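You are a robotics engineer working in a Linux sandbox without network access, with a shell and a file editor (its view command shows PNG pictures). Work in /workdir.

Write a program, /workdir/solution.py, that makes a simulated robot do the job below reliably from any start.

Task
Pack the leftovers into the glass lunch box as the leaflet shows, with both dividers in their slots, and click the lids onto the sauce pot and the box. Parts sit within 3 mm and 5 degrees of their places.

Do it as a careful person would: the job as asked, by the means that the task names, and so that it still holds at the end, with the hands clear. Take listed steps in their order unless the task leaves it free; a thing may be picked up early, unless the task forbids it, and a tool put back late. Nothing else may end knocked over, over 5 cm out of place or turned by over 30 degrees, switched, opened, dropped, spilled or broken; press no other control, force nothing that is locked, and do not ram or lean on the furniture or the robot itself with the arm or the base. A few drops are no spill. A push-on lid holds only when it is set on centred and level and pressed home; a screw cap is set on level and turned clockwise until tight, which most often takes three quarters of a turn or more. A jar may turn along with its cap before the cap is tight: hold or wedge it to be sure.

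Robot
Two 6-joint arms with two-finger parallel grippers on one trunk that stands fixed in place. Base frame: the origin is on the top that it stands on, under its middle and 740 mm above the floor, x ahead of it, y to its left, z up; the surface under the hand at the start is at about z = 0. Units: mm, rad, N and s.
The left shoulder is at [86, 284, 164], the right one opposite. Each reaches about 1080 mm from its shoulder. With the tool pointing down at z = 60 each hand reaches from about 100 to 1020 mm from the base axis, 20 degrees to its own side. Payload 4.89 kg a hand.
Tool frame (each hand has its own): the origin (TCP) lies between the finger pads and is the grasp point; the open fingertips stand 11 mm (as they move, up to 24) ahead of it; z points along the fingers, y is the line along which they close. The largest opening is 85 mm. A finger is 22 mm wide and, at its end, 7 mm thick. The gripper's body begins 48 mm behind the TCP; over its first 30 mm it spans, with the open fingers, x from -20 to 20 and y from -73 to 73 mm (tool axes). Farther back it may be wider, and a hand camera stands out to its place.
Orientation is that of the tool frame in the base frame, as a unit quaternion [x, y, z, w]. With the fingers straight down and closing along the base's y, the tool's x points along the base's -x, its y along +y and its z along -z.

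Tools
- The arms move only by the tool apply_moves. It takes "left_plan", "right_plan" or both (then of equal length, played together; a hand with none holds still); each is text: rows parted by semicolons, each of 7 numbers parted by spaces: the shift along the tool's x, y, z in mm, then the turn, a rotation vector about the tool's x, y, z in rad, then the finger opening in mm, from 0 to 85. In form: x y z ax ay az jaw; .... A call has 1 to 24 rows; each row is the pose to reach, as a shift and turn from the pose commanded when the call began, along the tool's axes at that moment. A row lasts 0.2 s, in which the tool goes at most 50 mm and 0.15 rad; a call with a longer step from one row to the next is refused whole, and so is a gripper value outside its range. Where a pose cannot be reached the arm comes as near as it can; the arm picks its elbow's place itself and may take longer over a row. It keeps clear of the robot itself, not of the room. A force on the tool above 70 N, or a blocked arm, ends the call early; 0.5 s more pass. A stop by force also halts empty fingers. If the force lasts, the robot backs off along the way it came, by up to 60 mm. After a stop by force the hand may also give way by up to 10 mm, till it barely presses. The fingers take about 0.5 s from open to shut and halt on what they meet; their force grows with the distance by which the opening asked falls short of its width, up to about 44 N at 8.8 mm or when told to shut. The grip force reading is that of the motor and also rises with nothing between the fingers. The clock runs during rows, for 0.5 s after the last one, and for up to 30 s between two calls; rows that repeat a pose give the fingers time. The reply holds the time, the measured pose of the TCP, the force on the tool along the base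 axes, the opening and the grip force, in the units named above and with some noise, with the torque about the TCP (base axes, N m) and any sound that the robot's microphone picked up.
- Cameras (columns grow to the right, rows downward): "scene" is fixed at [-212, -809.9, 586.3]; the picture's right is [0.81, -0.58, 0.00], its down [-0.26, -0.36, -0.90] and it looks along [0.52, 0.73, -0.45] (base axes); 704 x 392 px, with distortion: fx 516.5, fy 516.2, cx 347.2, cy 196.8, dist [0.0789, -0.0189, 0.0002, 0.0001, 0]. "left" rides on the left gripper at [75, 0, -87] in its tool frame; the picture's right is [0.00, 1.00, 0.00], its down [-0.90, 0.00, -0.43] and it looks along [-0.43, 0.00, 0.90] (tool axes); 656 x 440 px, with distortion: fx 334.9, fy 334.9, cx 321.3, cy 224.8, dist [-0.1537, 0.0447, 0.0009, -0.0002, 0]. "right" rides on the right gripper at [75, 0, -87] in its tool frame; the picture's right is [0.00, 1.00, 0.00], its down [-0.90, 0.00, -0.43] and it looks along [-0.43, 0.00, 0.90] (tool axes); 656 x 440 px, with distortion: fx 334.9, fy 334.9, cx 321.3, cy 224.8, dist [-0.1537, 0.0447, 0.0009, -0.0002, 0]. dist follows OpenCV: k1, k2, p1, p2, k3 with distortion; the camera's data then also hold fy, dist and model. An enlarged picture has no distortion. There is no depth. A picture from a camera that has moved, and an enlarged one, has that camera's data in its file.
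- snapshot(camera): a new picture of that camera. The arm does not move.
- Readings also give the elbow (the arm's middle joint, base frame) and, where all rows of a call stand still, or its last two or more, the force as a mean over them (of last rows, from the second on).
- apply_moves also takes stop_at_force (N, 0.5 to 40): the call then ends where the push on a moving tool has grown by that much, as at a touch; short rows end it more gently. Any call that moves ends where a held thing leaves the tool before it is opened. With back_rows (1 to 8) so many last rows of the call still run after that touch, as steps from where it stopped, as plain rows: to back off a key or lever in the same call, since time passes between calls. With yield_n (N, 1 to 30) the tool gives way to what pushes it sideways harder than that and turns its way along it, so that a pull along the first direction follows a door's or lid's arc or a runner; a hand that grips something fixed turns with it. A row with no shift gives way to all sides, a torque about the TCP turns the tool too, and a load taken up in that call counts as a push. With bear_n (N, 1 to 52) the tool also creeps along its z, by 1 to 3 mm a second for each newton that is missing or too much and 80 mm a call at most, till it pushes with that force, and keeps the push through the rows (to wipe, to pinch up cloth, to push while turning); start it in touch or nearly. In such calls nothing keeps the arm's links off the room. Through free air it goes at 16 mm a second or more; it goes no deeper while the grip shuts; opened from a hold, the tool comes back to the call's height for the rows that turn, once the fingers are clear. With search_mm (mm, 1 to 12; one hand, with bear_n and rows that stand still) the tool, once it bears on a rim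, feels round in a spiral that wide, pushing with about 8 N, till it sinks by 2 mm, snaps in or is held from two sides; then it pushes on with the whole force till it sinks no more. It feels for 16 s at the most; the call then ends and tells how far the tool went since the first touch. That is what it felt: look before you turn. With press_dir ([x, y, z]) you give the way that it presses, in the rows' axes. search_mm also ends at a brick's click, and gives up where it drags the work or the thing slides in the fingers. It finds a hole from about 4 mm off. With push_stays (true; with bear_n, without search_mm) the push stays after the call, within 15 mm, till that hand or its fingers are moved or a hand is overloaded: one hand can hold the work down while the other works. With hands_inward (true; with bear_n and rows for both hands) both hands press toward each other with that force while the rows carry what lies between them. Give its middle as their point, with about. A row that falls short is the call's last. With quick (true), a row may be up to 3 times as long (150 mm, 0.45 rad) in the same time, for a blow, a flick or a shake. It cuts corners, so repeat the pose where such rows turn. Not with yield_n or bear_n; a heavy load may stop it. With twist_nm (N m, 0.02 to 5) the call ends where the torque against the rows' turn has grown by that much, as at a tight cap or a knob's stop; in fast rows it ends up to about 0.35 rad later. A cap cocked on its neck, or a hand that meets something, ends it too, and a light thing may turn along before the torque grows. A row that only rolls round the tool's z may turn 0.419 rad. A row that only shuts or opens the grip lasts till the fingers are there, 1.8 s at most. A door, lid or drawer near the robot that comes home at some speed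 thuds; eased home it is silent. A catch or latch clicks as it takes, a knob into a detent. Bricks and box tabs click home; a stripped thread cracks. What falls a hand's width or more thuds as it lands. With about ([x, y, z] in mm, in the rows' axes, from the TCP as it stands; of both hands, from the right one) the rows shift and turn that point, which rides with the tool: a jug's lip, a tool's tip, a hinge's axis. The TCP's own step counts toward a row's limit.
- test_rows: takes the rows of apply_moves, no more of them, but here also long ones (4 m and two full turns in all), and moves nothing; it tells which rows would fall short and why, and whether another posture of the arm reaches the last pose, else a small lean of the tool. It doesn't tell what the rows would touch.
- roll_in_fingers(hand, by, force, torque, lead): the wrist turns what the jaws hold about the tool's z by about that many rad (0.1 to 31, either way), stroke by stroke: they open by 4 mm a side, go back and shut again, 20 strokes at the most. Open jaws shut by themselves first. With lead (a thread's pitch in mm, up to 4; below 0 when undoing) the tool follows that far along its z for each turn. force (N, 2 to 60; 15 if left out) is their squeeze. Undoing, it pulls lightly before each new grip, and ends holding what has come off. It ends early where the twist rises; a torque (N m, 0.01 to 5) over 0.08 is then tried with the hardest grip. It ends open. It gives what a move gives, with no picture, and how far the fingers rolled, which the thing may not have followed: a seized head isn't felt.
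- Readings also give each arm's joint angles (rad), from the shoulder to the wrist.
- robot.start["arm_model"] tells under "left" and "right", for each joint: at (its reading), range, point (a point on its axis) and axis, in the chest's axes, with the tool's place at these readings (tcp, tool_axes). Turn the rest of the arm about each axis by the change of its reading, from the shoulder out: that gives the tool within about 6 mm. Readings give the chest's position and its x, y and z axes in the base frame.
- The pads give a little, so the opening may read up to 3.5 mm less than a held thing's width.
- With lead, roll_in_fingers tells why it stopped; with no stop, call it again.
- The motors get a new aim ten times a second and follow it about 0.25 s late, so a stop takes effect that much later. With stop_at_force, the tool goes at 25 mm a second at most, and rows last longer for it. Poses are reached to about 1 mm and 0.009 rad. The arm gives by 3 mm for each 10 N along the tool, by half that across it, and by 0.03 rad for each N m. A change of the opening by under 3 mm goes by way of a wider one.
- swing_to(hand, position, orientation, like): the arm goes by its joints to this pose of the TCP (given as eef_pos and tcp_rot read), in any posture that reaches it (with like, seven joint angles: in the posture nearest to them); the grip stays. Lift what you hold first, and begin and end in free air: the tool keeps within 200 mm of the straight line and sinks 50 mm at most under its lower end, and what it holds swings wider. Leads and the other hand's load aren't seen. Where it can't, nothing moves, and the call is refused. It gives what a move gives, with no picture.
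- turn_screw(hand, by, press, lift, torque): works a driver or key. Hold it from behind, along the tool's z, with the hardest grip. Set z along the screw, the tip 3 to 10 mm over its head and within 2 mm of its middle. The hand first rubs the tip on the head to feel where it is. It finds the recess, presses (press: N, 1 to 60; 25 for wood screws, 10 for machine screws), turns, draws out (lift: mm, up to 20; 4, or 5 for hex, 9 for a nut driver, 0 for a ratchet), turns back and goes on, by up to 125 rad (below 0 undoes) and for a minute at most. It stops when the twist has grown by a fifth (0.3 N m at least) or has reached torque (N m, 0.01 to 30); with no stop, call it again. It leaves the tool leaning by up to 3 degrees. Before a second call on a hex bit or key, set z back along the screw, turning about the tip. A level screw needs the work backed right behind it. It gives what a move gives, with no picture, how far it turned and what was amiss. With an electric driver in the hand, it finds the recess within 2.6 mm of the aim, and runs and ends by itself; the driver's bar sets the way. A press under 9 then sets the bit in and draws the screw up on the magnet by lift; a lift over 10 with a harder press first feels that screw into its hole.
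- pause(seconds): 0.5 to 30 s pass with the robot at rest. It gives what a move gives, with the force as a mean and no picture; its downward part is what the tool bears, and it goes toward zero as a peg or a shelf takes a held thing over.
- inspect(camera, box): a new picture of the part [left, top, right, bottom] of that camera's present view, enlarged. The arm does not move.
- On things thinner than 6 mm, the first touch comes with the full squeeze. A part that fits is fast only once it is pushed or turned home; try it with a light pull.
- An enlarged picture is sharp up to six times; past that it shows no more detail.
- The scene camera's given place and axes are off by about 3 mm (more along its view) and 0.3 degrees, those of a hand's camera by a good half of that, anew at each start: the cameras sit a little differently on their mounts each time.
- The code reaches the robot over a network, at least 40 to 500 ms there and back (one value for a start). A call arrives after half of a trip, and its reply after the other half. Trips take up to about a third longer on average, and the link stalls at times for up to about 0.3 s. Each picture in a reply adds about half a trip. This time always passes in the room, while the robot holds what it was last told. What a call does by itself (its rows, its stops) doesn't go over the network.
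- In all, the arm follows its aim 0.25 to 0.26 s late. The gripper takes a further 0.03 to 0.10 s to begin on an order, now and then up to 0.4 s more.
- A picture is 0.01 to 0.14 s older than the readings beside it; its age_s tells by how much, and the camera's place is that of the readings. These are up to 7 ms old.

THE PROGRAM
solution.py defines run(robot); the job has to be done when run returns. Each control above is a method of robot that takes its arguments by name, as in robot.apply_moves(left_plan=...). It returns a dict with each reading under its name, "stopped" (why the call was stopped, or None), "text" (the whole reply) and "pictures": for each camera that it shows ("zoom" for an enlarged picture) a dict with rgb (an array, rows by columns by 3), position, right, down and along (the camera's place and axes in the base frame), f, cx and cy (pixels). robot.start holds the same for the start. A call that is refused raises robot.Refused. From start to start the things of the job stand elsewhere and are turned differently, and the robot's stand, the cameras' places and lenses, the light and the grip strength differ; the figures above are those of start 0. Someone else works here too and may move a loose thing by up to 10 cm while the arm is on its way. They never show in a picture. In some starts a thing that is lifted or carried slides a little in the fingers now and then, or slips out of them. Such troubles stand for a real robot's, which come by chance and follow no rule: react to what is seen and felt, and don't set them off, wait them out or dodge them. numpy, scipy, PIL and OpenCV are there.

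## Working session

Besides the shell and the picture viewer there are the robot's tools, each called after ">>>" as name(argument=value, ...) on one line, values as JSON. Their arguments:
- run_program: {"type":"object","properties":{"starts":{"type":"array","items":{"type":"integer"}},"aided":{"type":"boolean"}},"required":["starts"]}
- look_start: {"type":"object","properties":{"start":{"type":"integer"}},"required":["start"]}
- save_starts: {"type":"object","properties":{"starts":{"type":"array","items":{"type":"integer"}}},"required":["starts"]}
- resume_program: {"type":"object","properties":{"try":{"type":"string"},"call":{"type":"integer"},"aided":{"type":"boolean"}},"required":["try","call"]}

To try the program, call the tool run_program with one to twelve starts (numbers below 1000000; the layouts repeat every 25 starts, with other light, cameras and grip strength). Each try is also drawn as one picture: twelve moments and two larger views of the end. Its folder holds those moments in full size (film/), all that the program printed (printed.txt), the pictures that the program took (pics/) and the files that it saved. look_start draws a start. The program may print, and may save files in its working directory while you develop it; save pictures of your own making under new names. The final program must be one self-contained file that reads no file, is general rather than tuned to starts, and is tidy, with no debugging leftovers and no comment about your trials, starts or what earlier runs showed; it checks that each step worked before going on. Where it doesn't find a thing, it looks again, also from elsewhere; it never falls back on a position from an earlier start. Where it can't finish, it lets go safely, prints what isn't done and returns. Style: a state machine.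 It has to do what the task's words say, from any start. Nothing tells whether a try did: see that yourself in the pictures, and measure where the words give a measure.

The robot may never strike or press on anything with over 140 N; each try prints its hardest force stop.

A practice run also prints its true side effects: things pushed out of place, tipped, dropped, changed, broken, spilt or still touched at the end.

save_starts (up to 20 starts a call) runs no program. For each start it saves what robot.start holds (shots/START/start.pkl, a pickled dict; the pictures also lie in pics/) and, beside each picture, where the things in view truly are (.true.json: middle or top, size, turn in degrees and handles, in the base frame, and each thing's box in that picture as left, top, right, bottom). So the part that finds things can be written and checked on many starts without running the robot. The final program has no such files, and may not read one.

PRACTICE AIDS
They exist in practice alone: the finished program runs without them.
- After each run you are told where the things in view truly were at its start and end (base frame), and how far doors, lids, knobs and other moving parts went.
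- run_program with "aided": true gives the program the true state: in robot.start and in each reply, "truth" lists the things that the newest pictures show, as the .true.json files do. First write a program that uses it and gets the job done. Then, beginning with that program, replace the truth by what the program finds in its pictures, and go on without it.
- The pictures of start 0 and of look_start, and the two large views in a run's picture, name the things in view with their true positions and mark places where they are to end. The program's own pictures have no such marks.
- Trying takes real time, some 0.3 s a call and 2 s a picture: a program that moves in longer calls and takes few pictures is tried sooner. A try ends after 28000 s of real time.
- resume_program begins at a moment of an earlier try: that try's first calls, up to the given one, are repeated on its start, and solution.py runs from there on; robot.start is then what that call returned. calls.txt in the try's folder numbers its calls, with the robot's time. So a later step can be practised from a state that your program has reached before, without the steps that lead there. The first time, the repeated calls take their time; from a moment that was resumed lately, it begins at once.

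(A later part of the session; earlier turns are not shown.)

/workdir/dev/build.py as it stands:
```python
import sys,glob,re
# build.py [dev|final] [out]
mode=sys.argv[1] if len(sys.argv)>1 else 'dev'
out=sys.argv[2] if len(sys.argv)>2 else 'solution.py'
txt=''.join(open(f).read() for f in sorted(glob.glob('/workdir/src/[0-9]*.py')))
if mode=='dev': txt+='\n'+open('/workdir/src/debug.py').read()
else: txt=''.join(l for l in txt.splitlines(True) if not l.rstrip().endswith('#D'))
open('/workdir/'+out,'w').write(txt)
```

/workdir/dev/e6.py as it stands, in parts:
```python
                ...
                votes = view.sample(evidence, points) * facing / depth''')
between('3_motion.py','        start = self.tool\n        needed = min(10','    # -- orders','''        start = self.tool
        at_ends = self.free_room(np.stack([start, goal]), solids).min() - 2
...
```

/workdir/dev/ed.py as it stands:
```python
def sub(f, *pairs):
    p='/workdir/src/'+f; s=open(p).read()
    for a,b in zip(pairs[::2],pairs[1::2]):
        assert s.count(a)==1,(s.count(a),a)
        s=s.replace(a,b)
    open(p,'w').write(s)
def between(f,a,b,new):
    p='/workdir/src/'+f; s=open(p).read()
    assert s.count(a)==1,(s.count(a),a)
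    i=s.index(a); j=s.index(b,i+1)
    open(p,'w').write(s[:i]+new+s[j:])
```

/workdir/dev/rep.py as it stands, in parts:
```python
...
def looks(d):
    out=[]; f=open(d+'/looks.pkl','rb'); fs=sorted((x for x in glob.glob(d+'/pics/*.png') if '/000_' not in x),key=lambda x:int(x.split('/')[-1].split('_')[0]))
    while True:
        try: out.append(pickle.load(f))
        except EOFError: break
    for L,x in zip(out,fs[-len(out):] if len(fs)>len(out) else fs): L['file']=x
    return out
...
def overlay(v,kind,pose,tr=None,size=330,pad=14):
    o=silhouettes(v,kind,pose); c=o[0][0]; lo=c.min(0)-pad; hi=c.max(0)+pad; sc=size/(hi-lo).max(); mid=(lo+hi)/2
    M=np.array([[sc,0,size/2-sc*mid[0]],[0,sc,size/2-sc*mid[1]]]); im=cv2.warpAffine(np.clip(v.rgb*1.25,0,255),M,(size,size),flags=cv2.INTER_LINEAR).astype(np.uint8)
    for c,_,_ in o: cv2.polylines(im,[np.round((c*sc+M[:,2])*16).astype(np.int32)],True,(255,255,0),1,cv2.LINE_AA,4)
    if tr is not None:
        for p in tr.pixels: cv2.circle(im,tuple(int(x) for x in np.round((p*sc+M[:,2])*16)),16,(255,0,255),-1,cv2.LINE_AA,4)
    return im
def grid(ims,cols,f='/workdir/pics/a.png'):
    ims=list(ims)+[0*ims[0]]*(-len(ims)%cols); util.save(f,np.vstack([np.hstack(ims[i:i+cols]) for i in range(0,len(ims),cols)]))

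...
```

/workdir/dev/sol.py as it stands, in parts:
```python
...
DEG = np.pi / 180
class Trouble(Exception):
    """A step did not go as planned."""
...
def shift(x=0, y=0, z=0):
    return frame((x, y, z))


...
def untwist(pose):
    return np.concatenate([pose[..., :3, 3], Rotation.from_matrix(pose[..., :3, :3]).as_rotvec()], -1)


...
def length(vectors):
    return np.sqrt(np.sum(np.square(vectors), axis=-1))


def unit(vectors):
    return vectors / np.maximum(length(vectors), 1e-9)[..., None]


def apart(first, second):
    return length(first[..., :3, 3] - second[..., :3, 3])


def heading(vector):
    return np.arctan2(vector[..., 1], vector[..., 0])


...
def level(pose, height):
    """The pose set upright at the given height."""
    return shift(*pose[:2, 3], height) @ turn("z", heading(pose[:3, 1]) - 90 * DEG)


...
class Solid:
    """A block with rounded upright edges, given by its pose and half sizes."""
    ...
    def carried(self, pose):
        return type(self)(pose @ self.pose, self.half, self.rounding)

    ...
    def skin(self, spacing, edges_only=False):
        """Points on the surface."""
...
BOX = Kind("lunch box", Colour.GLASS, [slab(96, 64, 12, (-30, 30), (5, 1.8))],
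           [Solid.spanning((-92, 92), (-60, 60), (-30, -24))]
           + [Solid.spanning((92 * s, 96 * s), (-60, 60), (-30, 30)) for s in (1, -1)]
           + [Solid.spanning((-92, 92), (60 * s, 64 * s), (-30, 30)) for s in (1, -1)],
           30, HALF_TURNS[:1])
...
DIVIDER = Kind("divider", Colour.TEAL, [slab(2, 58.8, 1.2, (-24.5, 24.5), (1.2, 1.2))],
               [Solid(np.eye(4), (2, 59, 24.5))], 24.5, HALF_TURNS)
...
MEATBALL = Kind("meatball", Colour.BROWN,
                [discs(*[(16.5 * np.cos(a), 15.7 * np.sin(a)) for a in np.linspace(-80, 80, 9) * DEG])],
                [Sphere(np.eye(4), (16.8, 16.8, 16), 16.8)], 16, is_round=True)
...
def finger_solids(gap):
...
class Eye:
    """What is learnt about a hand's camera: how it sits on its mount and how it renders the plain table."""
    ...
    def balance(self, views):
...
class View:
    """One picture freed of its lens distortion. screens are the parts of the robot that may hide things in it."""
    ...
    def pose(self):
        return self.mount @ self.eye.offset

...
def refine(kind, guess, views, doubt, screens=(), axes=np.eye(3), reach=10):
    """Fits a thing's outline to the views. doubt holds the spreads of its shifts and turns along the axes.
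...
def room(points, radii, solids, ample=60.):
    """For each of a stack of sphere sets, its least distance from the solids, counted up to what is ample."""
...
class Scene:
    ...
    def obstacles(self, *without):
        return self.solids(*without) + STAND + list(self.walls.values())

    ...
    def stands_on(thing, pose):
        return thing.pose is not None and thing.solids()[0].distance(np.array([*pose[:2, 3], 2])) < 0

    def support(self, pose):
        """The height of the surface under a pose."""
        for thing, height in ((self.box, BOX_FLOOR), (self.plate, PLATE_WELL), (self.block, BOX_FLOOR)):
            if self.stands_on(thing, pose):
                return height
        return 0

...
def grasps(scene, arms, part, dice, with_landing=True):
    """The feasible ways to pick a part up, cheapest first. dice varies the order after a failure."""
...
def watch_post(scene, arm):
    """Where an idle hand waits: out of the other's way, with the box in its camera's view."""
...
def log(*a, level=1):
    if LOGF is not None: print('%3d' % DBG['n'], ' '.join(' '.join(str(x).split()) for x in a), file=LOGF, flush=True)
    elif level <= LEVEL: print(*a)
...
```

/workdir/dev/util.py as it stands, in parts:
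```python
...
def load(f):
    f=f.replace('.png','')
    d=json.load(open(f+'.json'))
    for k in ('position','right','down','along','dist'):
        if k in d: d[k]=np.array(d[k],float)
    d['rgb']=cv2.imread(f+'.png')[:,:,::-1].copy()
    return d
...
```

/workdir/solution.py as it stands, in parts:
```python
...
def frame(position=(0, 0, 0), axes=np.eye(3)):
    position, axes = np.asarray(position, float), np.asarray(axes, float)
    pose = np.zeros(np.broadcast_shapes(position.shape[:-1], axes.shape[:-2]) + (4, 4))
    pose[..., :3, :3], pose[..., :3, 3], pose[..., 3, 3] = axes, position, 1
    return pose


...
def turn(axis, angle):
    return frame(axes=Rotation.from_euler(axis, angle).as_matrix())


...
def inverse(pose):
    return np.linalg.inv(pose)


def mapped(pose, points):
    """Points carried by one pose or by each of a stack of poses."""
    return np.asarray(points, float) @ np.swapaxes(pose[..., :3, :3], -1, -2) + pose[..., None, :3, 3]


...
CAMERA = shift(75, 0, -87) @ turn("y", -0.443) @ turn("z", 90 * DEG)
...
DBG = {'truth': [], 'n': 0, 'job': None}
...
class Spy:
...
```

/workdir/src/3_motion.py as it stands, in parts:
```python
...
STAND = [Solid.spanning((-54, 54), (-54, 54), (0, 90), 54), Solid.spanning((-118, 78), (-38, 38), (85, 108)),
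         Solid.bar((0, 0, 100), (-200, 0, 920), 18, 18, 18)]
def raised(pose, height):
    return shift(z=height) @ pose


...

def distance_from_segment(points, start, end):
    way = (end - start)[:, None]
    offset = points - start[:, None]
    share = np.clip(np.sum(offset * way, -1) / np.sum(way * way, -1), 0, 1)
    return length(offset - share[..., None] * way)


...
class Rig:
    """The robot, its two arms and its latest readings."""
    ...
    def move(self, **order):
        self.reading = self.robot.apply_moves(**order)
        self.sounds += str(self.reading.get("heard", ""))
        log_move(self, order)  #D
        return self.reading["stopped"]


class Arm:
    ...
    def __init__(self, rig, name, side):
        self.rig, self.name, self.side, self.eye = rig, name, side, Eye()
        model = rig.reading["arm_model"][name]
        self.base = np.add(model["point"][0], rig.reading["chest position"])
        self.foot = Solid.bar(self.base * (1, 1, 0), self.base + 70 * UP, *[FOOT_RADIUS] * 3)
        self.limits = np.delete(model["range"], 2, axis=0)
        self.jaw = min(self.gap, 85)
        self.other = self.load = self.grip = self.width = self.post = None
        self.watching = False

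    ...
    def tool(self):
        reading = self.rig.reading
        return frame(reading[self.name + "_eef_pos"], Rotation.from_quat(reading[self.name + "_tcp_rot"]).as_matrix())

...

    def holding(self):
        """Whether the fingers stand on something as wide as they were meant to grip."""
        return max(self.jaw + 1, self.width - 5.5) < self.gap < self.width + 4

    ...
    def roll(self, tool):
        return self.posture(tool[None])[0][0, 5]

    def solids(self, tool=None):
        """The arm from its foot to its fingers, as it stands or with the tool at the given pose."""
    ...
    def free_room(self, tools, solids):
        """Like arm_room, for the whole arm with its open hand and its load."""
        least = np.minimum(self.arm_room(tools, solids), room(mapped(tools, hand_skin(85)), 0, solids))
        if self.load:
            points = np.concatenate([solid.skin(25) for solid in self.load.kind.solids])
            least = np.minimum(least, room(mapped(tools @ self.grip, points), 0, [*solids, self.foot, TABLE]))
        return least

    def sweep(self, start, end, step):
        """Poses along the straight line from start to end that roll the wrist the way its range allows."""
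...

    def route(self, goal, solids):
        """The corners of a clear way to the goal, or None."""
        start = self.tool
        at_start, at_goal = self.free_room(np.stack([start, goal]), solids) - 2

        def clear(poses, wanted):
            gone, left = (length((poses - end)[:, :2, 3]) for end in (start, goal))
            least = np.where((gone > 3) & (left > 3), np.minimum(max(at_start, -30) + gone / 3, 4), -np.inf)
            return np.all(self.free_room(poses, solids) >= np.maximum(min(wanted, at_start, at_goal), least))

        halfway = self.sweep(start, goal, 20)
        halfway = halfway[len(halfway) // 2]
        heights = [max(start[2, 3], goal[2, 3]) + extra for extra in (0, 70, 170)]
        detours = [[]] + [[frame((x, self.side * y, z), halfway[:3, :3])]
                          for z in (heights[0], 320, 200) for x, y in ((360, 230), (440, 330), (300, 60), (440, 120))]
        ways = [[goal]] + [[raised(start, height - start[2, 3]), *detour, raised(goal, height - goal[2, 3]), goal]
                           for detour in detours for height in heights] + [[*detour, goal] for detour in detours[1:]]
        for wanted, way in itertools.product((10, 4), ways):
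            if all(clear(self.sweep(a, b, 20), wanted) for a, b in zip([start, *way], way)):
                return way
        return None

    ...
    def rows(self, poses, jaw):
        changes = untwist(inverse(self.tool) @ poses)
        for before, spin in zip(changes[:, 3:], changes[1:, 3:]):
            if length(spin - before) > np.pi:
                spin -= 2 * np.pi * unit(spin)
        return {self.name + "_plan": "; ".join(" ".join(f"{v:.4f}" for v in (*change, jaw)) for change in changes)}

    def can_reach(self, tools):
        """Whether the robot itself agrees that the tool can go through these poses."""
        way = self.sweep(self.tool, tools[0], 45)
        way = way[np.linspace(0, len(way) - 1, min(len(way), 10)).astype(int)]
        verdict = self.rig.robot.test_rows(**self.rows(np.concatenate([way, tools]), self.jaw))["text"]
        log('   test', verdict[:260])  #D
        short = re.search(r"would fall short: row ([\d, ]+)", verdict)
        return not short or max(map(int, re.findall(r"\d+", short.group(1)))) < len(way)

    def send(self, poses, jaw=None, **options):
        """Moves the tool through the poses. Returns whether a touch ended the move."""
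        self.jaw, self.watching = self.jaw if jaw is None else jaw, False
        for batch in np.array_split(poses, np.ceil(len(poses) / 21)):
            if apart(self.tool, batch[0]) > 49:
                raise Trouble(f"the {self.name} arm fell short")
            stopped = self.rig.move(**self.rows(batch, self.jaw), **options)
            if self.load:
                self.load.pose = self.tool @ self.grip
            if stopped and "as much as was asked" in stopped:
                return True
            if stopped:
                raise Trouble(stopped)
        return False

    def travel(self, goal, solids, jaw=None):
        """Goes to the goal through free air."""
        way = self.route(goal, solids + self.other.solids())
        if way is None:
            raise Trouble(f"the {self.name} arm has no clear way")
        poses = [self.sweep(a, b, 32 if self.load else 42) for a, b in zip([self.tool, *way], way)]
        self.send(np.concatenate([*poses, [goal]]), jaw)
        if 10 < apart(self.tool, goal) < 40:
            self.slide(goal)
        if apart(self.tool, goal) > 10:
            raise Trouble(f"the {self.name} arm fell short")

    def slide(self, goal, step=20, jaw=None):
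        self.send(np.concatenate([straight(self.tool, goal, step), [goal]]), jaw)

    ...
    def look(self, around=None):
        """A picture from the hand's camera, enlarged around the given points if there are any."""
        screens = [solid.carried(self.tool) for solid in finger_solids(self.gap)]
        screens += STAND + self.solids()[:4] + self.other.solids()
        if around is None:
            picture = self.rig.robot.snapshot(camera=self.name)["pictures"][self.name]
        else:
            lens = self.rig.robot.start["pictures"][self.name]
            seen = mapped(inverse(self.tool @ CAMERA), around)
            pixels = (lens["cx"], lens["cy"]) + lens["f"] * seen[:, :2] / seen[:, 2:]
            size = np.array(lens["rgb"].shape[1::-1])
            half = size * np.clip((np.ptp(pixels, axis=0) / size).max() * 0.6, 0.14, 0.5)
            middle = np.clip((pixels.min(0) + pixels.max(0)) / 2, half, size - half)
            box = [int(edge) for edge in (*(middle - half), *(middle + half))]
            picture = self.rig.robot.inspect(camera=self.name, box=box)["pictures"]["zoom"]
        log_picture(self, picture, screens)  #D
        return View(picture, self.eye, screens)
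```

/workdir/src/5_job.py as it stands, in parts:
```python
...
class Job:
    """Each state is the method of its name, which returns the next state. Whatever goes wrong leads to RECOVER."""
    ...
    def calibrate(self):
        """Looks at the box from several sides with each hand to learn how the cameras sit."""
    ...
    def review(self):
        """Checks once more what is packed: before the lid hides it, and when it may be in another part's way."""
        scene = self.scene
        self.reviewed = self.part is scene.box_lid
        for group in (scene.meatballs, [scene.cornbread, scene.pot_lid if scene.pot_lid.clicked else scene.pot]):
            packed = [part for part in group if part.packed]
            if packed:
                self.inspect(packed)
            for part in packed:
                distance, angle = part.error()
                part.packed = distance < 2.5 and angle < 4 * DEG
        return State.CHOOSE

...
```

```bash
cd /workdir/dev; python3 - <<'E'
from ed import *
sub('3_motion.py','''            picture = self.rig.robot.snapshot(camera=self.name)["pictures"][self.name]
        else:
            lens = self.rig.robot.start["pictures"][self.name]
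            seen = mapped(inverse(self.tool @ CAMERA), around)
''','''            picture = self.full_picture = self.rig.robot.snapshot(camera=self.name)["pictures"][self.name]
        else:
            lens, seen = self.full_picture, mapped(inverse(self.tool @ CAMERA), around)
''','''self.width = self.post = None
''','''self.width = self.post = self.full_picture = None
''')
E
cd ..; python3 dev/build.py dev; cat >> solution.py <<'E'

def run(robot):
    s = robot.start
    print('\n'.join(l[:400] for l in s['text'].split('\n') if not l.startswith(('right_', 'chest', 'truth'))))
    _pickle.dump({k: v for k, v in s.items() if k != 'pictures'}, open('s.pkl', 'wb'))
    robot.snapshot(camera='scene')
E
grep -n "grasp left" runs/035_start24/log.txt | head -2; n=$(grep -n "grasp left" runs/035_start24/log.txt | head -1 | cut -d: -f1); sed -n "$((n+8)),$((n+22))p" runs/035_start24/log.txt | cut -c1-120
```

```text
284: 90 grasp left cost 253/68 open 49 tilt 45
384:166 grasp left cost 38/0 open 49 tilt 0
 98 mv l 376.3 2 [108.0, 259.4, 54.8] F [0.3, 0.0, 1.1] g 49.2 0.1
 99 mv l 377.3 2 [107.0, 259.5, 53.8] F [0.1, -0.7, 0.0] g 49.2 0.1
100 mv l 379.5 8 [104.2, 287.6, 27.6] F [-0.6, 0.5, 0.0] g 49.2 0.0 stop_at_force=4
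101 mv l 380.5 2 [104.1, 285.5, 27.6] F [-1.1, 0.4, 0.2] g 49.2 0.1
102 mv l 381.9 3 [104.2, 285.5, 27.6] F [0.1, 0.2, 0.0] g 33.1 19.1
103 mv l 382.9 2 [104.2, 285.4, 32.4] F [-0.1, 0.7, -0.2] g 33.1 19.2
104 mv l 383.9 2 [105.2, 283.6, 32.6] F [-0.1, 0.5, -0.9] g 33.1 19.2
105 mv l 385.4 5 [106.1, 282.7, 56.9] F [-0.1, -0.4, -0.3] g 33.1 19.2
106 mv l 386.8 4 [105.0, 283.4, 101.5] F [0.3, -0.2, -0.8] g 33.1 18.8
106 STATE CARRY meatball 386.8
106 STATE SET_ASIDE meatball 386.8
107 mv l 390.4 11 [138.3, 201.3, 99.1] F [0.4, -0.8, -0.3] g 33.1 18.7
108 mv l 393.1 11 [167.6, 129.7, 99.5] F [-0.1, -0.3, 0.4] g 33.1 19.3
109 mv l 396.5 14 [169.6, 127.8, 33.9] F [0.2, -0.9, 0.7] g 33.1 18.9 stop_at_force=4
110 mv l 398.9 17 [168.3, 128.0, 27.7] F [0.5, 0.3, 1.2] g 33.1 18.9 stop_at_force=3 stopped in row 9 (left hand): the f
```

>>> resume_program(try="033_start24", call=137)

```text
start 24: the program ran to its end; ended at 233 s after 1 calls; force stops 0; side effects: lo meatball2 is still touched; picture: runs/036_start24/film.png
truly, at the start (base frame, mm): glass lunch box middle [206.0, -4.0, 30.0], turned -164.0 degrees; divider middle [390.0, 74.0, 31.0], turned -66.0 degrees; divider middle [410.0, 30.0, 31.0], turned -66.0 degrees; meatball middle [338.0, 200.0, 16.0], turned 61.0 degrees; meatball middle [151.0, 251.0, 16.0], turned -39.0 degrees; meatball middle [325.0, 300.0, 21.0], turned 35.0 degrees; cornbread middle [526.0, 287.0, 17.0], turned 34.0 degrees; sauce pot middle [438.0, -133.0, 18.0], turned 81.0 degrees; sauce pot lid middle [206.0, -195.0, 6.0], turned -141.0 degrees; lunch box lid middle [345.0, -409.0, 21.0], turned 42.0 degrees; leaflet middle [606.0, -31.0, 133.0], turned -90.0 degrees; supper plate middle [355.0, 358.0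, 10.0], turned -88.0 degrees; drying block middle [400.0, 52.0, 12.0], turned -66.0 degrees
truly, at the end (base frame, mm): glass lunch box middle [206.0, -4.0, 30.0], turned -164.0 degrees; divider middle [236.0, 4.0, 31.0], turned 16.0 degrees; divider middle [176.0, -13.0, 31.0], turned 16.0 degrees; meatball middle [338.0, 200.0, 16.0], turned 61.0 degrees; meatball middle [107.0, 284.0, 86.0], turned 2.0 degrees; meatball middle [325.0, 300.0, 21.0], turned 35.0 degrees; cornbread middle [526.0, 287.0, 17.0], turned 34.0 degrees; sauce pot middle [438.0, -133.0, 18.0], turned 81.0 degrees; sauce pot lid middle [206.0, -195.0, 6.0], turned -141.0 degrees; lunch box lid middle [345.0, -409.0, 21.0], turned 42.0 degrees; supper plate middle [355.0, 358.0, 10.0], turned -88.0 degrees; drying block middle [400.0, 53.0, 12.0], turned -67.0 degrees
clock: 232.4
left_eef_pos: [112.4, 279.0, 101.3]
left_tcp_rot: [0.825, -0.51, -0.24, -0.043]
left_force: [0.1, -0.7, -0.1]
left_wrist_torque: [0.04, 0.01, 0.01]
left_finger_gap: 33.5
left_grasp_force: 21.8
left_joint angles: [0.459, -0.559, 0.0, 2.56, 1.525, 1.698, 2.524]
left_elbow: [-143.9, 512.8, 526.3]
left hand out of reach, approached as far as the arm can: row 3 (row 3: the arm would meet the robot's body; short by 2.0 mm and 0.052 rad)
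left joints allow a turn about the tool's z of: [0.0, -0.524]
```

```bash
cd /workdir/dev; python3 - <<'E'
from ed import *
sub('3_motion.py','''def distance_from_segment(''','''def thinned(poses, most):
    return poses[np.linspace(0, len(poses) - 1, min(len(poses), most)).astype(int)]


def distance_from_segment(''',
'''    def route(self, goal, solids):
        """The corners of a clear way to the goal, or None."""
''','''    def legs(self, way, step):
        return (self.sweep(start, end, step) for start, end in zip([self.tool, *way], way))

    def route(self, goal, solids, tested=False):
        """The corners of a clear way to the goal, or None. If tested, the robot itself agrees that it can follow it."""
''',
'''        ways = [[goal]] + [[raised(start''','''        outward = [shift(*100 * unit(end[:2, 3] - self.base[:2]), heights[0] - end[2, 3]) @ end
                   for end in (start, goal)]
        detours += [outward[:1], outward[1:], outward]
        ways = [[goal]] + [[raised(start''',
'''            if all(clear(self.sweep(a, b, 20), wanted) for a, b in zip([start, *way], way)):
                return way
''','''            if all(clear(leg, wanted) for leg in self.legs(way, 20)):
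                if not tested or not self.short_rows(thinned(np.concatenate([*self.legs(way, 32)]), 24)):
                    return way
''',
'''    def can_reach(self, tools):
        """Whether the robot itself agrees that the tool can go through these poses."""
        way = self.sweep(self.tool, tools[0], 45)
        way = way[np.linspace(0, len(way) - 1, min(len(way), 10)).astype(int)]
        verdict = self.rig.robot.test_rows(**self.rows(np.concatenate([way, tools]), self.jaw))["text"]
''','''    def short_rows(self, poses):
        """The numbers of those poses of which the robot says that it would fall short."""
        verdict = self.rig.robot.test_rows(**self.rows(poses, self.jaw))["text"]
''',
'''        return not short or max(map(int, re.findall(r"\\d+", short.group(1)))) < len(way)
''','''        return [int(number) for number in re.findall(r"\\d+", short.group(1))] if short else []

    def can_reach(self, tools):
        """Whether the robot itself agrees that the tool can go through these poses."""
        way = thinned(self.sweep(self.tool, tools[0], 45), 10)
        return all(number < len(way) for number in self.short_rows(np.concatenate([way, tools])))
''',
'''            if apart(self.tool, batch[0]) > 49:
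                raise Trouble(f"the {self.name} arm fell short")
''','',
'''                raise Trouble(stopped)
        return False
''','''                raise Trouble(stopped)
            if apart(self.tool, batch[-1]) > 7:
                break
        return False
''')
between('3_motion.py','''    def travel(self''','''    def slide(self''','''    def travel(self, goal, solids, jaw=None):
        """Goes to the goal through free air; if the arm falls short, it goes on by a way that the robot has tested."""
        for attempt in range(3):
            way = self.route(goal, solids + self.other.solids(), tested=attempt > 0)
            if way is None:
                raise Trouble(f"the {self.name} arm has no clear way")
            self.send(np.concatenate([*self.legs(way, 32 if self.load else 42), [goal]]), jaw)
            if self.is_at(goal):
                return
        raise Trouble(f"the {self.name} arm fell short")

''')
sub('3_motion.py','''            if apart(self.tool, batch[-1]) > 7:
''','''            if not self.is_at(batch[-1]):
''','''    def holding(self):''','''    def is_at(self, tool):
        """Whether the tool has come to that pose, near enough to go on from it."""
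        return apart(self.tool, tool) < 7 and length(untwist(inverse(self.tool) @ tool)[3:]) < 0.1

    def holding(self):''','''"""Moves the tool through the poses. Returns whether a touch ended the move."""''','''"""Moves the tool through the poses, as far as the arm can. Returns whether a touch ended the move."""''')
E
cd ..; grep -n -A16 "    def travel" src/3_motion.py | tail -6; cat > dev/lag.py <<'E'
import glob,re,collections
c=collections.Counter()
for f in glob.glob('/workdir/runs/03[0-4]*/log.txt')+glob.glob('/workdir/runs/02[23]*/log.txt'):
    for l in open(f):
        if ' mv ' in l:
            c['all']+=1
            if 'out of reach' in l: c['reach']+=1; print(f[14:27],l[:230].strip())
        if 'TROUBLE' in l and 'row' in l and 'left the tool' not in l: print(f[14:27],l[:200].strip())
print(c)
E
python3 dev/lag.py | tail
```

```text
266-    def slide(self, goal, step=20, jaw=None):
267-        self.send(np.concatenate([straight(self.tool, goal, step), [goal]]), jaw)
268-
269-    def settle(self, goal, within=0.45):
270-        """Takes out what the last move left between the tool and the goal."""
271-        for _ in range(4):
034_start17/l 118 mv r 230.4 4 [93.6, 164.3, 101.5] F [0.3, 0.3, 0.5] g 34.1 33.7 right hand out of reach, approached as far as the arm can: row 3 (row 3: the arm would mee
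Counter({'all': 19339, 'reach': 1})
```

```bash
cd /workdir; sed -i 's/apart(self.tool, tool) < 7 and/apart(self.tool, tool) < 9 and/; s/32 if self.load else 42/32 if self.load else 40/' src/3_motion.py; python3 dev/build.py dev; cat >> solution.py <<'E'

def run(robot):
    robot = Spy(robot)
    rig = Rig(robot); a = rig.arms[0]; T = a.tool
    for x, y, yaw in ((170, 128, -1.2), (250, 150, 0.9), (200, 200, -2.5), (260, 120, -0.6)):
        goal = frame((x, y, 100), (turn('z', yaw) @ T)[:3, :3])
        for g in (goal, T):
            n = DBG['n']
            try:
                a.travel(g, STAND); print('ok', DBG['n'] - n, round(a.roll(g), 2), a.tool[:3, 3].round())
            except Trouble as e:
                print('fail', e, DBG['n'] - n, a.free_room(g[None], STAND))
E
```

```text
(no output)
```

>>> resume_program(try="033_start24", call=136)

```text
start 24: the program ran to its end; ended at 271 s after 72 calls; force stops 0; side effects: none; picture: runs/037_start24/film.png
truly, at the start (base frame, mm): glass lunch box middle [206.0, -4.0, 30.0], turned -164.0 degrees; divider middle [390.0, 74.0, 31.0], turned -66.0 degrees; divider middle [410.0, 30.0, 31.0], turned -66.0 degrees; meatball middle [338.0, 200.0, 16.0], turned 61.0 degrees; meatball middle [151.0, 251.0, 16.0], turned -39.0 degrees; meatball middle [325.0, 300.0, 21.0], turned 35.0 degrees; cornbread middle [526.0, 287.0, 17.0], turned 34.0 degrees; sauce pot middle [438.0, -133.0, 18.0], turned 81.0 degrees; sauce pot lid middle [206.0, -195.0, 6.0], turned -141.0 degrees; lunch box lid middle [345.0, -409.0, 21.0], turned 42.0 degrees; leaflet middle [606.0, -31.0, 133.0], turned -90.0 degrees; supper plate middle [355.0, 358.0, 10.0], turned -88.0 degrees; drying block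 middle [400.0, 52.0, 12.0], turned -66.0 degrees
truly, at the end (base frame, mm): glass lunch box middle [206.0, -4.0, 30.0], turned -164.0 degrees; divider middle [236.0, 4.0, 31.0], turned 16.0 degrees; divider middle [176.0, -13.0, 31.0], turned 16.0 degrees; meatball middle [338.0, 200.0, 16.0], turned 61.0 degrees; meatball middle [105.0, 294.0, 16.0], turned -5.0 degrees; meatball middle [325.0, 300.0, 21.0], turned 35.0 degrees; cornbread middle [526.0, 287.0, 17.0], turned 34.0 degrees; sauce pot middle [438.0, -133.0, 18.0], turned 81.0 degrees; sauce pot lid middle [206.0, -195.0, 6.0], turned -141.0 degrees; lunch box lid middle [345.0, -409.0, 21.0], turned 42.0 degrees; supper plate middle [355.0, 358.0, 10.0], turned -88.0 degrees; drying block middle [400.0, 53.0, 12.0], turned -67.0 degrees
ok 1 2.29 [169. 128. 101.]
ok 1 2.84 [108. 289. 101.]
ok 3 -2.75 [249. 150. 100.]
ok 3 2.84 [109. 290. 100.]
fail the left arm has no clear way 61 [-99.]
ok 1 2.84 [108. 290. 101.]
ok 1 2.6 [262. 117. 102.]
ok 1 2.84 [108. 292.  99.]
```

```bash
cd /workdir; cut -c1-250 runs/037*/log.txt | sed 's/F \[[^]]*\] g [0-9. ]*//' | head -30
```

```text
  1 mv l 233.5 12 [169.2, 128.4, 100.7] 
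  2 mv l 236.5 12 [108.3, 289.1, 101.0] 
  3 mv l 240.1 15 [158.6, 241.0, 101.0] 
  4 mv l 243.7 15 [208.3, 192.3, 100.4] 
  5 mv l 247.1 14 [248.6, 149.6, 99.7] 
  6 mv l 250.7 15 [199.8, 198.7, 99.3] 
  7 mv l 254.3 15 [150.2, 247.4, 101.9] 
  8 mv l 257.7 14 [109.0, 290.1, 100.4] 
  9 mv l 258.5 16 [108.7, 290.1, 112.9] left hand out of reach, approached as far as the arm can: row 1 (row 1: the arm would meet
 10 test left hand would fall short: row 1, 2, 3, 4, 5, 24 (row 1: the arm would meet the robot's body; short by 24.0 mm and 0.0 rad; no clear posture reaches the last pose from here; it does with the tool turned by [0.035, 0.262, 0.0] rad about the 
 11 test left hand would fall short: row 1, 2, 3, 4, 5, 6, 7, 8, 9, 24 (row 1: the arm would meet the robot's body; short by 28.0 mm and 0.0 rad; no clear posture reaches the last pose from here; it does with the tool turned by [0.035, 0.262, 0.0] ra
 12 test left hand would fall short: row 1, 2, 3, 24 (row 1: the arm would meet the robot's body; short by 24.0 mm and 0.0 rad; no clear posture reaches the last pose from here; it does with the tool turned by [0.035, 0.262, 0.0] rad about the base a
 13 test left hand would fall short: row 1, 2, 3, 4, 5, 24 (row 1: the arm would meet the robot's body; short by 28.0 mm and 0.0 rad; no clear posture reaches the last pose from here; it does with the tool turned by [0.035, 0.262, 0.0] rad about the 
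 14 test left hand would fall short: row 1, 2, 3, 24 (row 1: the arm would meet the robot's body; short by 24.0 mm and 0.0 rad; no clear posture reaches the last pose from here; it does with the tool turned by [0.035, 0.262, 0.0] rad about the base a
 15 test left hand would fall short: row 1, 2, 3, 4, 5, 6, 24 (row 1: the arm would meet the robot's body; short by 28.0 mm and 0.0 rad; no clear posture reaches the last pose from here; it does with the tool turned by [0.035, 0.262, 0.0] rad about t
 16 test left hand would fall short: row 1, 2, 3, 24 (row 1: the arm would meet the robot's body; short by 24.0 mm and 0.0 rad; no clear posture reaches the last pose from here; it does with the tool turned by [0.035, 0.262, 0.0] rad about the base a
 17 test left hand would fall short: row 1, 2, 3, 4, 5, 6, 24 (row 1: the arm would meet the robot's body; short by 28.0 mm and 0.0 rad; no clear posture reaches the last pose from here; it does with the tool turned by [0.035, 0.262, 0.0] rad about t
 18 test left hand would fall short: row 1, 2, 3, 24 (row 1: the arm would meet the robot's body; short by 24.0 mm and 0.0 rad; no clear posture reaches the last pose from here; it does with the tool turned by [0.035, 0.262, 0.0] rad about the base a
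 19 test left hand would fall short: row 1, 2, 3, 4, 24 (row 1: the arm would meet the robot's body; short by 28.0 mm and 0.0 rad; no clear posture reaches the last pose from here; it does with the tool turned by [0.035, 0.262, 0.0] rad about the bas
 20 test left hand would fall short: row 1, 2, 3, 24 (row 1: the arm would meet the robot's body; short by 24.0 mm and 0.0 rad; no clear posture reaches the last pose from here; it does with the tool turned by [0.035, 0.262, 0.0] rad about the base a
 21 test left hand would fall short: row 1, 2, 3, 4, 5, 6, 24 (row 1: the arm would meet the robot's body; short by 28.0 mm and 0.0 rad; no clear posture reaches the last pose from here; it does with the tool turned by [0.035, 0.262, 0.0] rad about t
 22 test left hand would fall short: row 1, 2, 3, 4, 24 (row 1: the arm would meet the robot's body; short by 24.0 mm and 0.0 rad; no clear posture reaches the last pose from here; it does with the tool turned by [0.035, 0.262, 0.0] rad about the bas
 23 test left hand would fall short: row 1, 2, 3, 4, 5, 6, 24 (row 1: the arm would meet the robot's body; short by 28.0 mm and 0.0 rad; no clear posture reaches the last pose from here; it does with the tool turned by [0.035, 0.262, 0.0] rad about t
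 24 test left hand would fall short: row 23, 24 (row 23: the arm would meet the robot's body; short by 15.0 mm and 0.07 rad; no clear posture reaches the last pose from here; it does with the tool turned by [0.035, 0.262, 0.0] rad about the base axes
 25 test left hand would fall short: row 1, 2, 3, 24 (row 1: the arm would meet the robot's body; short by 24.0 mm and 0.0 rad; no clear posture reaches the last pose from here; it does with the tool turned by [0.035, 0.262, 0.0] rad about the base a
 26 test left hand would fall short: row 1, 2, 3, 4, 5, 6, 24 (row 1: the arm would meet the robot's body; short by 28.0 mm and 0.0 rad; no clear posture reaches the last pose from here; it does with the tool turned by [0.035, 0.262, 0.0] rad about t
 27 test left hand would fall short: row 1, 2, 3, 24 (row 1: the arm would meet the robot's body; short by 24.0 mm and 0.0 rad; no clear posture reaches the last pose from here; it does with the tool turned by [0.035, 0.262, 0.0] rad about the base a
 28 test left hand would fall short: row 1, 2, 3, 4, 5, 24 (row 1: the arm would meet the robot's body; short by 28.0 mm and 0.0 rad; no clear posture reaches the last pose from here; it does with the tool turned by [0.035, 0.262, 0.0] rad about the 
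 29 test left hand would fall short: row 1, 2, 3, 24 (row 1: the arm would meet the robot's body; short by 24.0 mm and 0.0 rad; no clear posture reaches the last pose from here; it does with the tool turned by [0.035, 0.262, 0.0] rad about the base a
 30 test left hand would fall short: row 1, 2, 3, 4, 5, 6, 24 (row 1: the arm would meet the robot's body; short by 28.0 mm and 0.0 rad; no clear posture reaches the last pose from here; it does with the tool turned by [0.035, 0.262, 0.0] rad about t
```

```bash
cd /workdir; python3 dev/build.py dev dev/sol.py; ls runs/033_start17/pics | grep png | tr '\n' ' ' | sed 's/.png//g; s/_left/l/g; s/_right/r/g'; echo; cat dev/util.py | head -30; cat runs/033_start17/pics/000_left.json | head -c 500
```

```text
000l 000r 000_scene 007l 010l 012l 015l 017r 020r 022r 025r 031l 034l 037l 042r 045r 047r 052r 055r 067r 068_zoom 082r 085r 088r 100r 101_zoom 114r 133l 135l 157r 159r 174r 186r 196r 213r 217l 219l 228l 243l 256l 266l 270l 272l 281l 296l 300l 302l 310l 311_zoom 322l 326r 328r 339r 340_zoom 352r 355r 357r 369r 370_zoom 387r 404r 406r 408r 411r 413r 422r 423_zoom 436r 
import json, numpy as np, cv2
from scipy.spatial.transform import Rotation as Rot
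def load(f):
    f=f.replace('.png','')
    d=json.load(open(f+'.json'))
    for k in ('position','right','down','along','dist'):
        if k in d: d[k]=np.array(d[k],float)
    d['rgb']=cv2.imread(f+'.png')[:,:,::-1].copy()
    return d
def proj(pic,P):
    d=np.asarray(P,float)-pic['position']
    z=d@pic['along']; x=d@pic['right']/z; y=d@pic['down']/z
    k=pic.get('dist',np.zeros(5)); r2=x*x+y*y; f=1+k[0]*r2+k[1]*r2*r2
    xd=x*f+2*k[2]*x*y+k[3]*(r2+2*x*x); yd=y*f+k[2]*(r2+2*y*y)+2*k[3]*x*y
    return np.stack([pic['cx']+pic['f']*xd,pic['cy']+pic.get('fy',pic['f'])*yd],-1)
def rz(a): return Rot.from_euler('z',a).as_matrix()
def rect(pic,O,U,V,ur,vr,s):
    u,v=np.meshgrid(np.arange(*ur,1/s),np.arange(*vr,1/s))
    q=proj(pic,np.array(O)+u[...,None]*np.array(U)+v[...,None]*np.array(V)).astype(np.float32)
    return cv2.remap(pic['rgb'],q[...,0],q[...,1],cv2.INTER_CUBIC)
def save(f,im): cv2.imwrite(f,np.ascontiguousarray(im[:,:,::-1]) if im.ndim==3 else im)
{"position": [374.5, 336.6, 401.4], "right": [0.001, 1.0, -0.0019], "down": [0.9022, -0.0001, 0.4313], "along": [0.4313, -0.0021, -0.9022], "f": 334.9, "cx": 321.3, "cy": 224.8, "fy": 334.9, "dist": [-0.1537, 0.0447, 0.0009, -0.0002, 0], "model": "radial", "age_s": 0.064}
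```

```bash
cd /workdir/dev; cat > t9.py <<'E'
from rep import *
S.LEVEL=0
d='/workdir/runs/033_start17/pics/'
def V(n,eye):
    p=util.load(d+n); T=frame(p['position'],Rotation.from_matrix(np.column_stack([p['right'],p['down'],p['along']])).as_matrix())@inverse(CAMERA)
    return View(p,eye,[s.carried(T) for s in finger_solids(85)])
eyes={'left':Eye(),'right':Eye()}
ov=[V(n,eyes[n.split('_')[1]]) for n in '007_left 010_left 012_left 015_left 017_right 020_right 022_right 025_right'.split()]
eyes['left'].balance(ov[:4]); eyes['right'].balance(ov[4:])
cv=[V(n,eyes[n.split('_')[1]]) for n in '031_left 034_left 037_left 042_right 045_right 047_right'.split()]
B0=calibrate(list(eyes.values()),shift(230,-19,30)@turn('z',84*DEG),cv+ov,[]); print(B0[:3,3])
B=shift(233,-19,30)@turn('z',(84+180)*DEG); ims=[]
for n in '213_right 256_left 266_left 296_left 404_right 406_right 408_right'.split():
    v=V(n,eyes[n.split('_')[1]]); b,q=refine(BOX,B,[v],(2,2,0,0,0,.03)); out=[]
    for y in(-38.5,0,38.5):
        P=b@shift(-62.5,y,-8); m,q2=refine(MEATBALL,P,[v],(4,4,0,0,0,0),[s.carried(b) for s in BOX.solids]+[s.carried(b@shift(-31,0,0.5)) for s in DIVIDER.solids],reach=8); out.append(((inverse(P)@m)[:2,3].round(1),q2 and round(q2,2)))
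    print(n,b[:2,3].round(1),round(heading(b[:3,0])/DEG%180,1),*[f'{a} {c}' for a,c in out])
    ims.append(overlay(v,BOX,b))
for p in((204,46),(241,42),(278,38)): print(mapped(inverse(B),[(*p,22)]).round(1))
grid(ims,4)
E
python3 t9.py
```

```text
[229.97997853 -18.66481738  30.        ]
213_right [230.7 -18.6] 84.3 [0.7 1. ] 1.0 [-1.4  0.5] 0.63 [3.3 5.2] 0.72
256_left [232.5 -18.7] 83.7 [0.4 1.8] 1.0 [11.6 -2.3] 0.6 [-0.7 -5. ] 1.0
266_left [232.6 -19.3] 83.6 [0.2 1.8] 1.0 [10.5  0.1] 0.58 [0.5 0.1] 0.99
296_left [232.8 -18.8] 83.9 [0.6 1.5] 1.0 [0.3 1.6] 1.0 [ 0.9 -0. ] 1.0
404_right [232.4 -18.4] 83.9 [1.1 1.2] 1.0 [0.8 1.5] 1.0 [2.8 0.3] 1.0
406_right [232.4 -18.2] 83.8 [0.8 1.6] 1.0 [0.3 1.4] 1.0 [1.3 0.2] 1.0
408_right [232.7 -18.4] 83.8 [0.6 1.2] 1.0 [0.1 1.3] 1.0 [ 2.5 -0. ] 1.0
[[-61.6 -35.6  -8. ]]
[[-61.5   1.6  -8. ]]
[[-61.4  38.8  -8. ]]
```

View /workdir/pics/a.png

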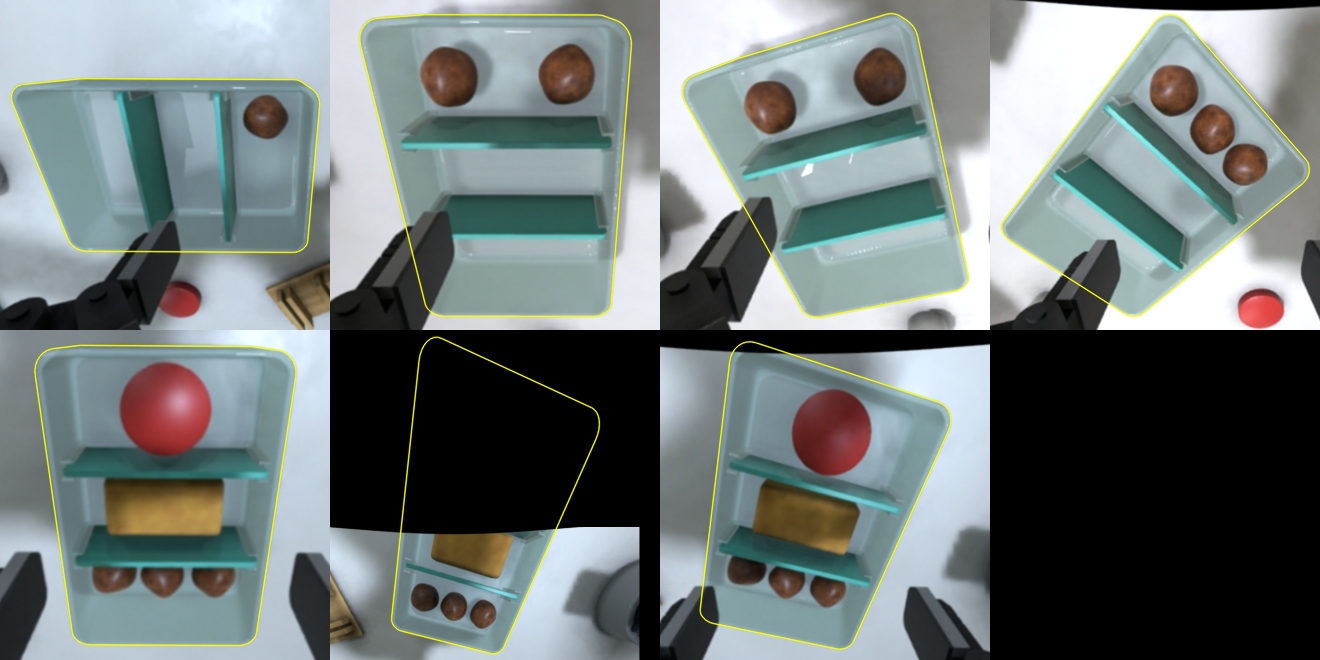

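```bash
cd /workdir; cat > dev/st2.py <<'E'
import glob,re,sys,numpy as np,collections
D=collections.defaultdict(list)
for r in sys.argv[1:]:
  for f in glob.glob(f'/workdir/runs/{r}_*/log.txt'):
    L=open(f).read().split('\n'); idx=[i for i,l in enumerate(L) if 'STATE REVIEW box lid' in l]
    if not idx: continue
    for l in L[idx[-1]:]:
        if ' SEAT ' in l and 'TRUE' in l and 'box lid' not in l:
            v=[[float(x) for x in g.split()][:2] for g in re.findall(r'\[([^\]]*)\]',l)]
            D[l.split('SEAT ')[1].split(' seen')[0]].append(v)
for k,v in D.items():
    v=np.array(v); s,t=v[:,0],v[:,1]; ok=np.hypot(*t.T)<10
    groups=[(k,np.arange(len(v)))] if k!='meatball' else [(k+str(i),np.arange(i,len(v),3)) for i in range(3)]
    for k,g in groups:
        g=g[ok[g]]; a,b=s[g],t[g]
        print(k,len(g),'seen',a.mean(0).round(2),a.std(0).round(2),'true',b.mean(0).round(2),b.std(0).round(2),'diff',(b-a).std(0).round(2),'top seen',np.sort(np.hypot(*a.T))[-4:].round(1),'top true',np.sort(np.hypot(*b.T))[-4:].round(1))
E
python3 dev/st2.py 030 031 032 034
```

```text
meatball0 40 seen [ 0.03 -0.28] [0.6  0.67] true [ 0.37 -0.07] [0.78 0.65] diff [0.68 0.59] top seen [1.6 1.7 1.9 1.9] top true [1.7 1.8 1.8 1.8]
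meatball1 40 seen [0.08 0.01] [0.56 0.7 ] true [0.43 0.16] [0.66 0.87] diff [0.6  0.57] top seen [1.4 1.5 1.6 1.8] top true [1.9 2.  2.  2.3]
meatball2 40 seen [0.16 0.08] [0.79 0.67] true [0.51 0.03] [0.84 0.75] diff [0.57 0.64] top seen [1.6 1.6 1.6 1.7] top true [1.8 1.9 1.9 2.4]
cornbread 40 seen [-0.32 -0.08] [0.58 0.54] true [-0.08  0.03] [0.76 0.62] diff [0.57 0.41] top seen [1.3 1.3 1.6 1.6] top true [1.4 1.4 2.  2. ]
pot lid 40 seen [0.45 0.06] [0.79 0.52] true [0.2  0.08] [0.75 0.75] diff [0.52 0.56] top seen [1.7 1.7 1.8 1.9] top true [1.8 1.8 1.8 2. ]
```

```bash
cd /workdir; sed -i 's/part.packed = distance < 2.5 and/part.packed = distance < 2.2 and/' src/5_job.py; python3 dev/build.py dev dev/sol.py; cd dev; cat > t10.py <<'E'
from rep import *
import pickle,re
S.LEVEL=0
rng=np.random.default_rng(int(sys.argv[1])); T0=time.time()
ds=[f'/workdir/runs/030_start{s}' for s in range(100,112)]+[f'/workdir/runs/032_start{s}' for s in(137,138,139)]+[f'/workdir/runs/034_start{s}' for s in(17,19,24)]
def setp(job,a,T):
    job.rig.reading[a.name+'_eef_pos']=T[:3,3]; job.rig.reading[a.name+'_tcp_rot']=Rotation.from_matrix(T[:3,:3]).as_quat()
class R: start=pickle.load(open('/workdir/shots/11/start.pkl','rb'))
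def make(d):
    L=looks(d)[14]; job=Job(R); sc=job.scene
    for t,(n,p) in zip(sc.things,L['things']): t.pose=p
    w=re.findall(r'wall \S+ \(np.float64\(([\d.]+)\), np.float64\(([-\d.e]+)\)',open(d+'/log.txt').read())[2:4]
    sc.walls={i:Solid(turn('z',float(a)*DEG)@shift(float(r)+200),(200,2000,2000)) for i,(r,a) in enumerate(w)}
    for a in job.rig.arms: a.post=watch_post(sc,a); setp(job,a,a.post)
    return job
if __name__=='__main__':
  n=0
  while time.time()-T0<float(sys.argv[2]):
    d=ds[rng.integers(len(ds))]; job=make(d); sc=job.scene; i=rng.integers(2,9); p=sc.parts[i]
    for q in sc.parts[:i]: q.seat=q.place; q.pose=sc.box.pose@q.place; q.packed=True
    a=rng.uniform(0,7); P=frame(rng.uniform(40,100)*np.array([np.cos(a),np.sin(a),0]))@p.pose@turn('z',rng.uniform(-.5,.5)); P=level(P,sc.support(P)+p.kind.rest)
    pts=np.concatenate([s.carried(raised(P,1)).skin(8) for s in p.kind.solids])[None]
    flat=sc.plate.solids()[:1] if sc.stands_on(sc.plate,P) else []
    sol=[s for s in sc.obstacles(p)+[x for a in job.rig.arms for x in a.solids()[:2]] if not(flat and np.allclose(s.half,flat[0].half))]
    if room(pts,0,sol)[0]<8 or sc.stands_on(sc.box,P) or P[0,3]>sc.leaflet.pose[0,3]-96 and abs(P[1,3]-sc.leaflet.pose[1,3])<212: continue
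    p.pose=P; n+=1
    if not grasps(sc,job.rig.arms,p,np.zeros):
        near=sorted((round(room(pts,0,t.solids())[0]),t.kind.name) for t in sc.things if t is not p and t.pose is not None)[:1]
        print(d[-3:],i,p.kind.name,P[:2,3].round(),round(heading(P[:3,0])/DEG),near,'foot',round(min(length((P[:3,3]-a.base)[:2]) for a in job.rig.arms)),'wall',round(room(pts,0,list(sc.walls.values()),200.)[0]),'stand',round(room(pts,0,STAND)[0]),flush=True)
  print('n',n)
E
timeout 570 python3 t10.py 0 400 > /tmp/a0.txt 2>&1 & timeout 570 python3 t10.py 1 400 > /tmp/a1.txt 2>&1; wait; cat /tmp/a0.txt /tmp/a1.txt | sort -k3,3 | tr -s ' ' | cut -c1-120 | head -50
```

```text
n 143
n 78
```

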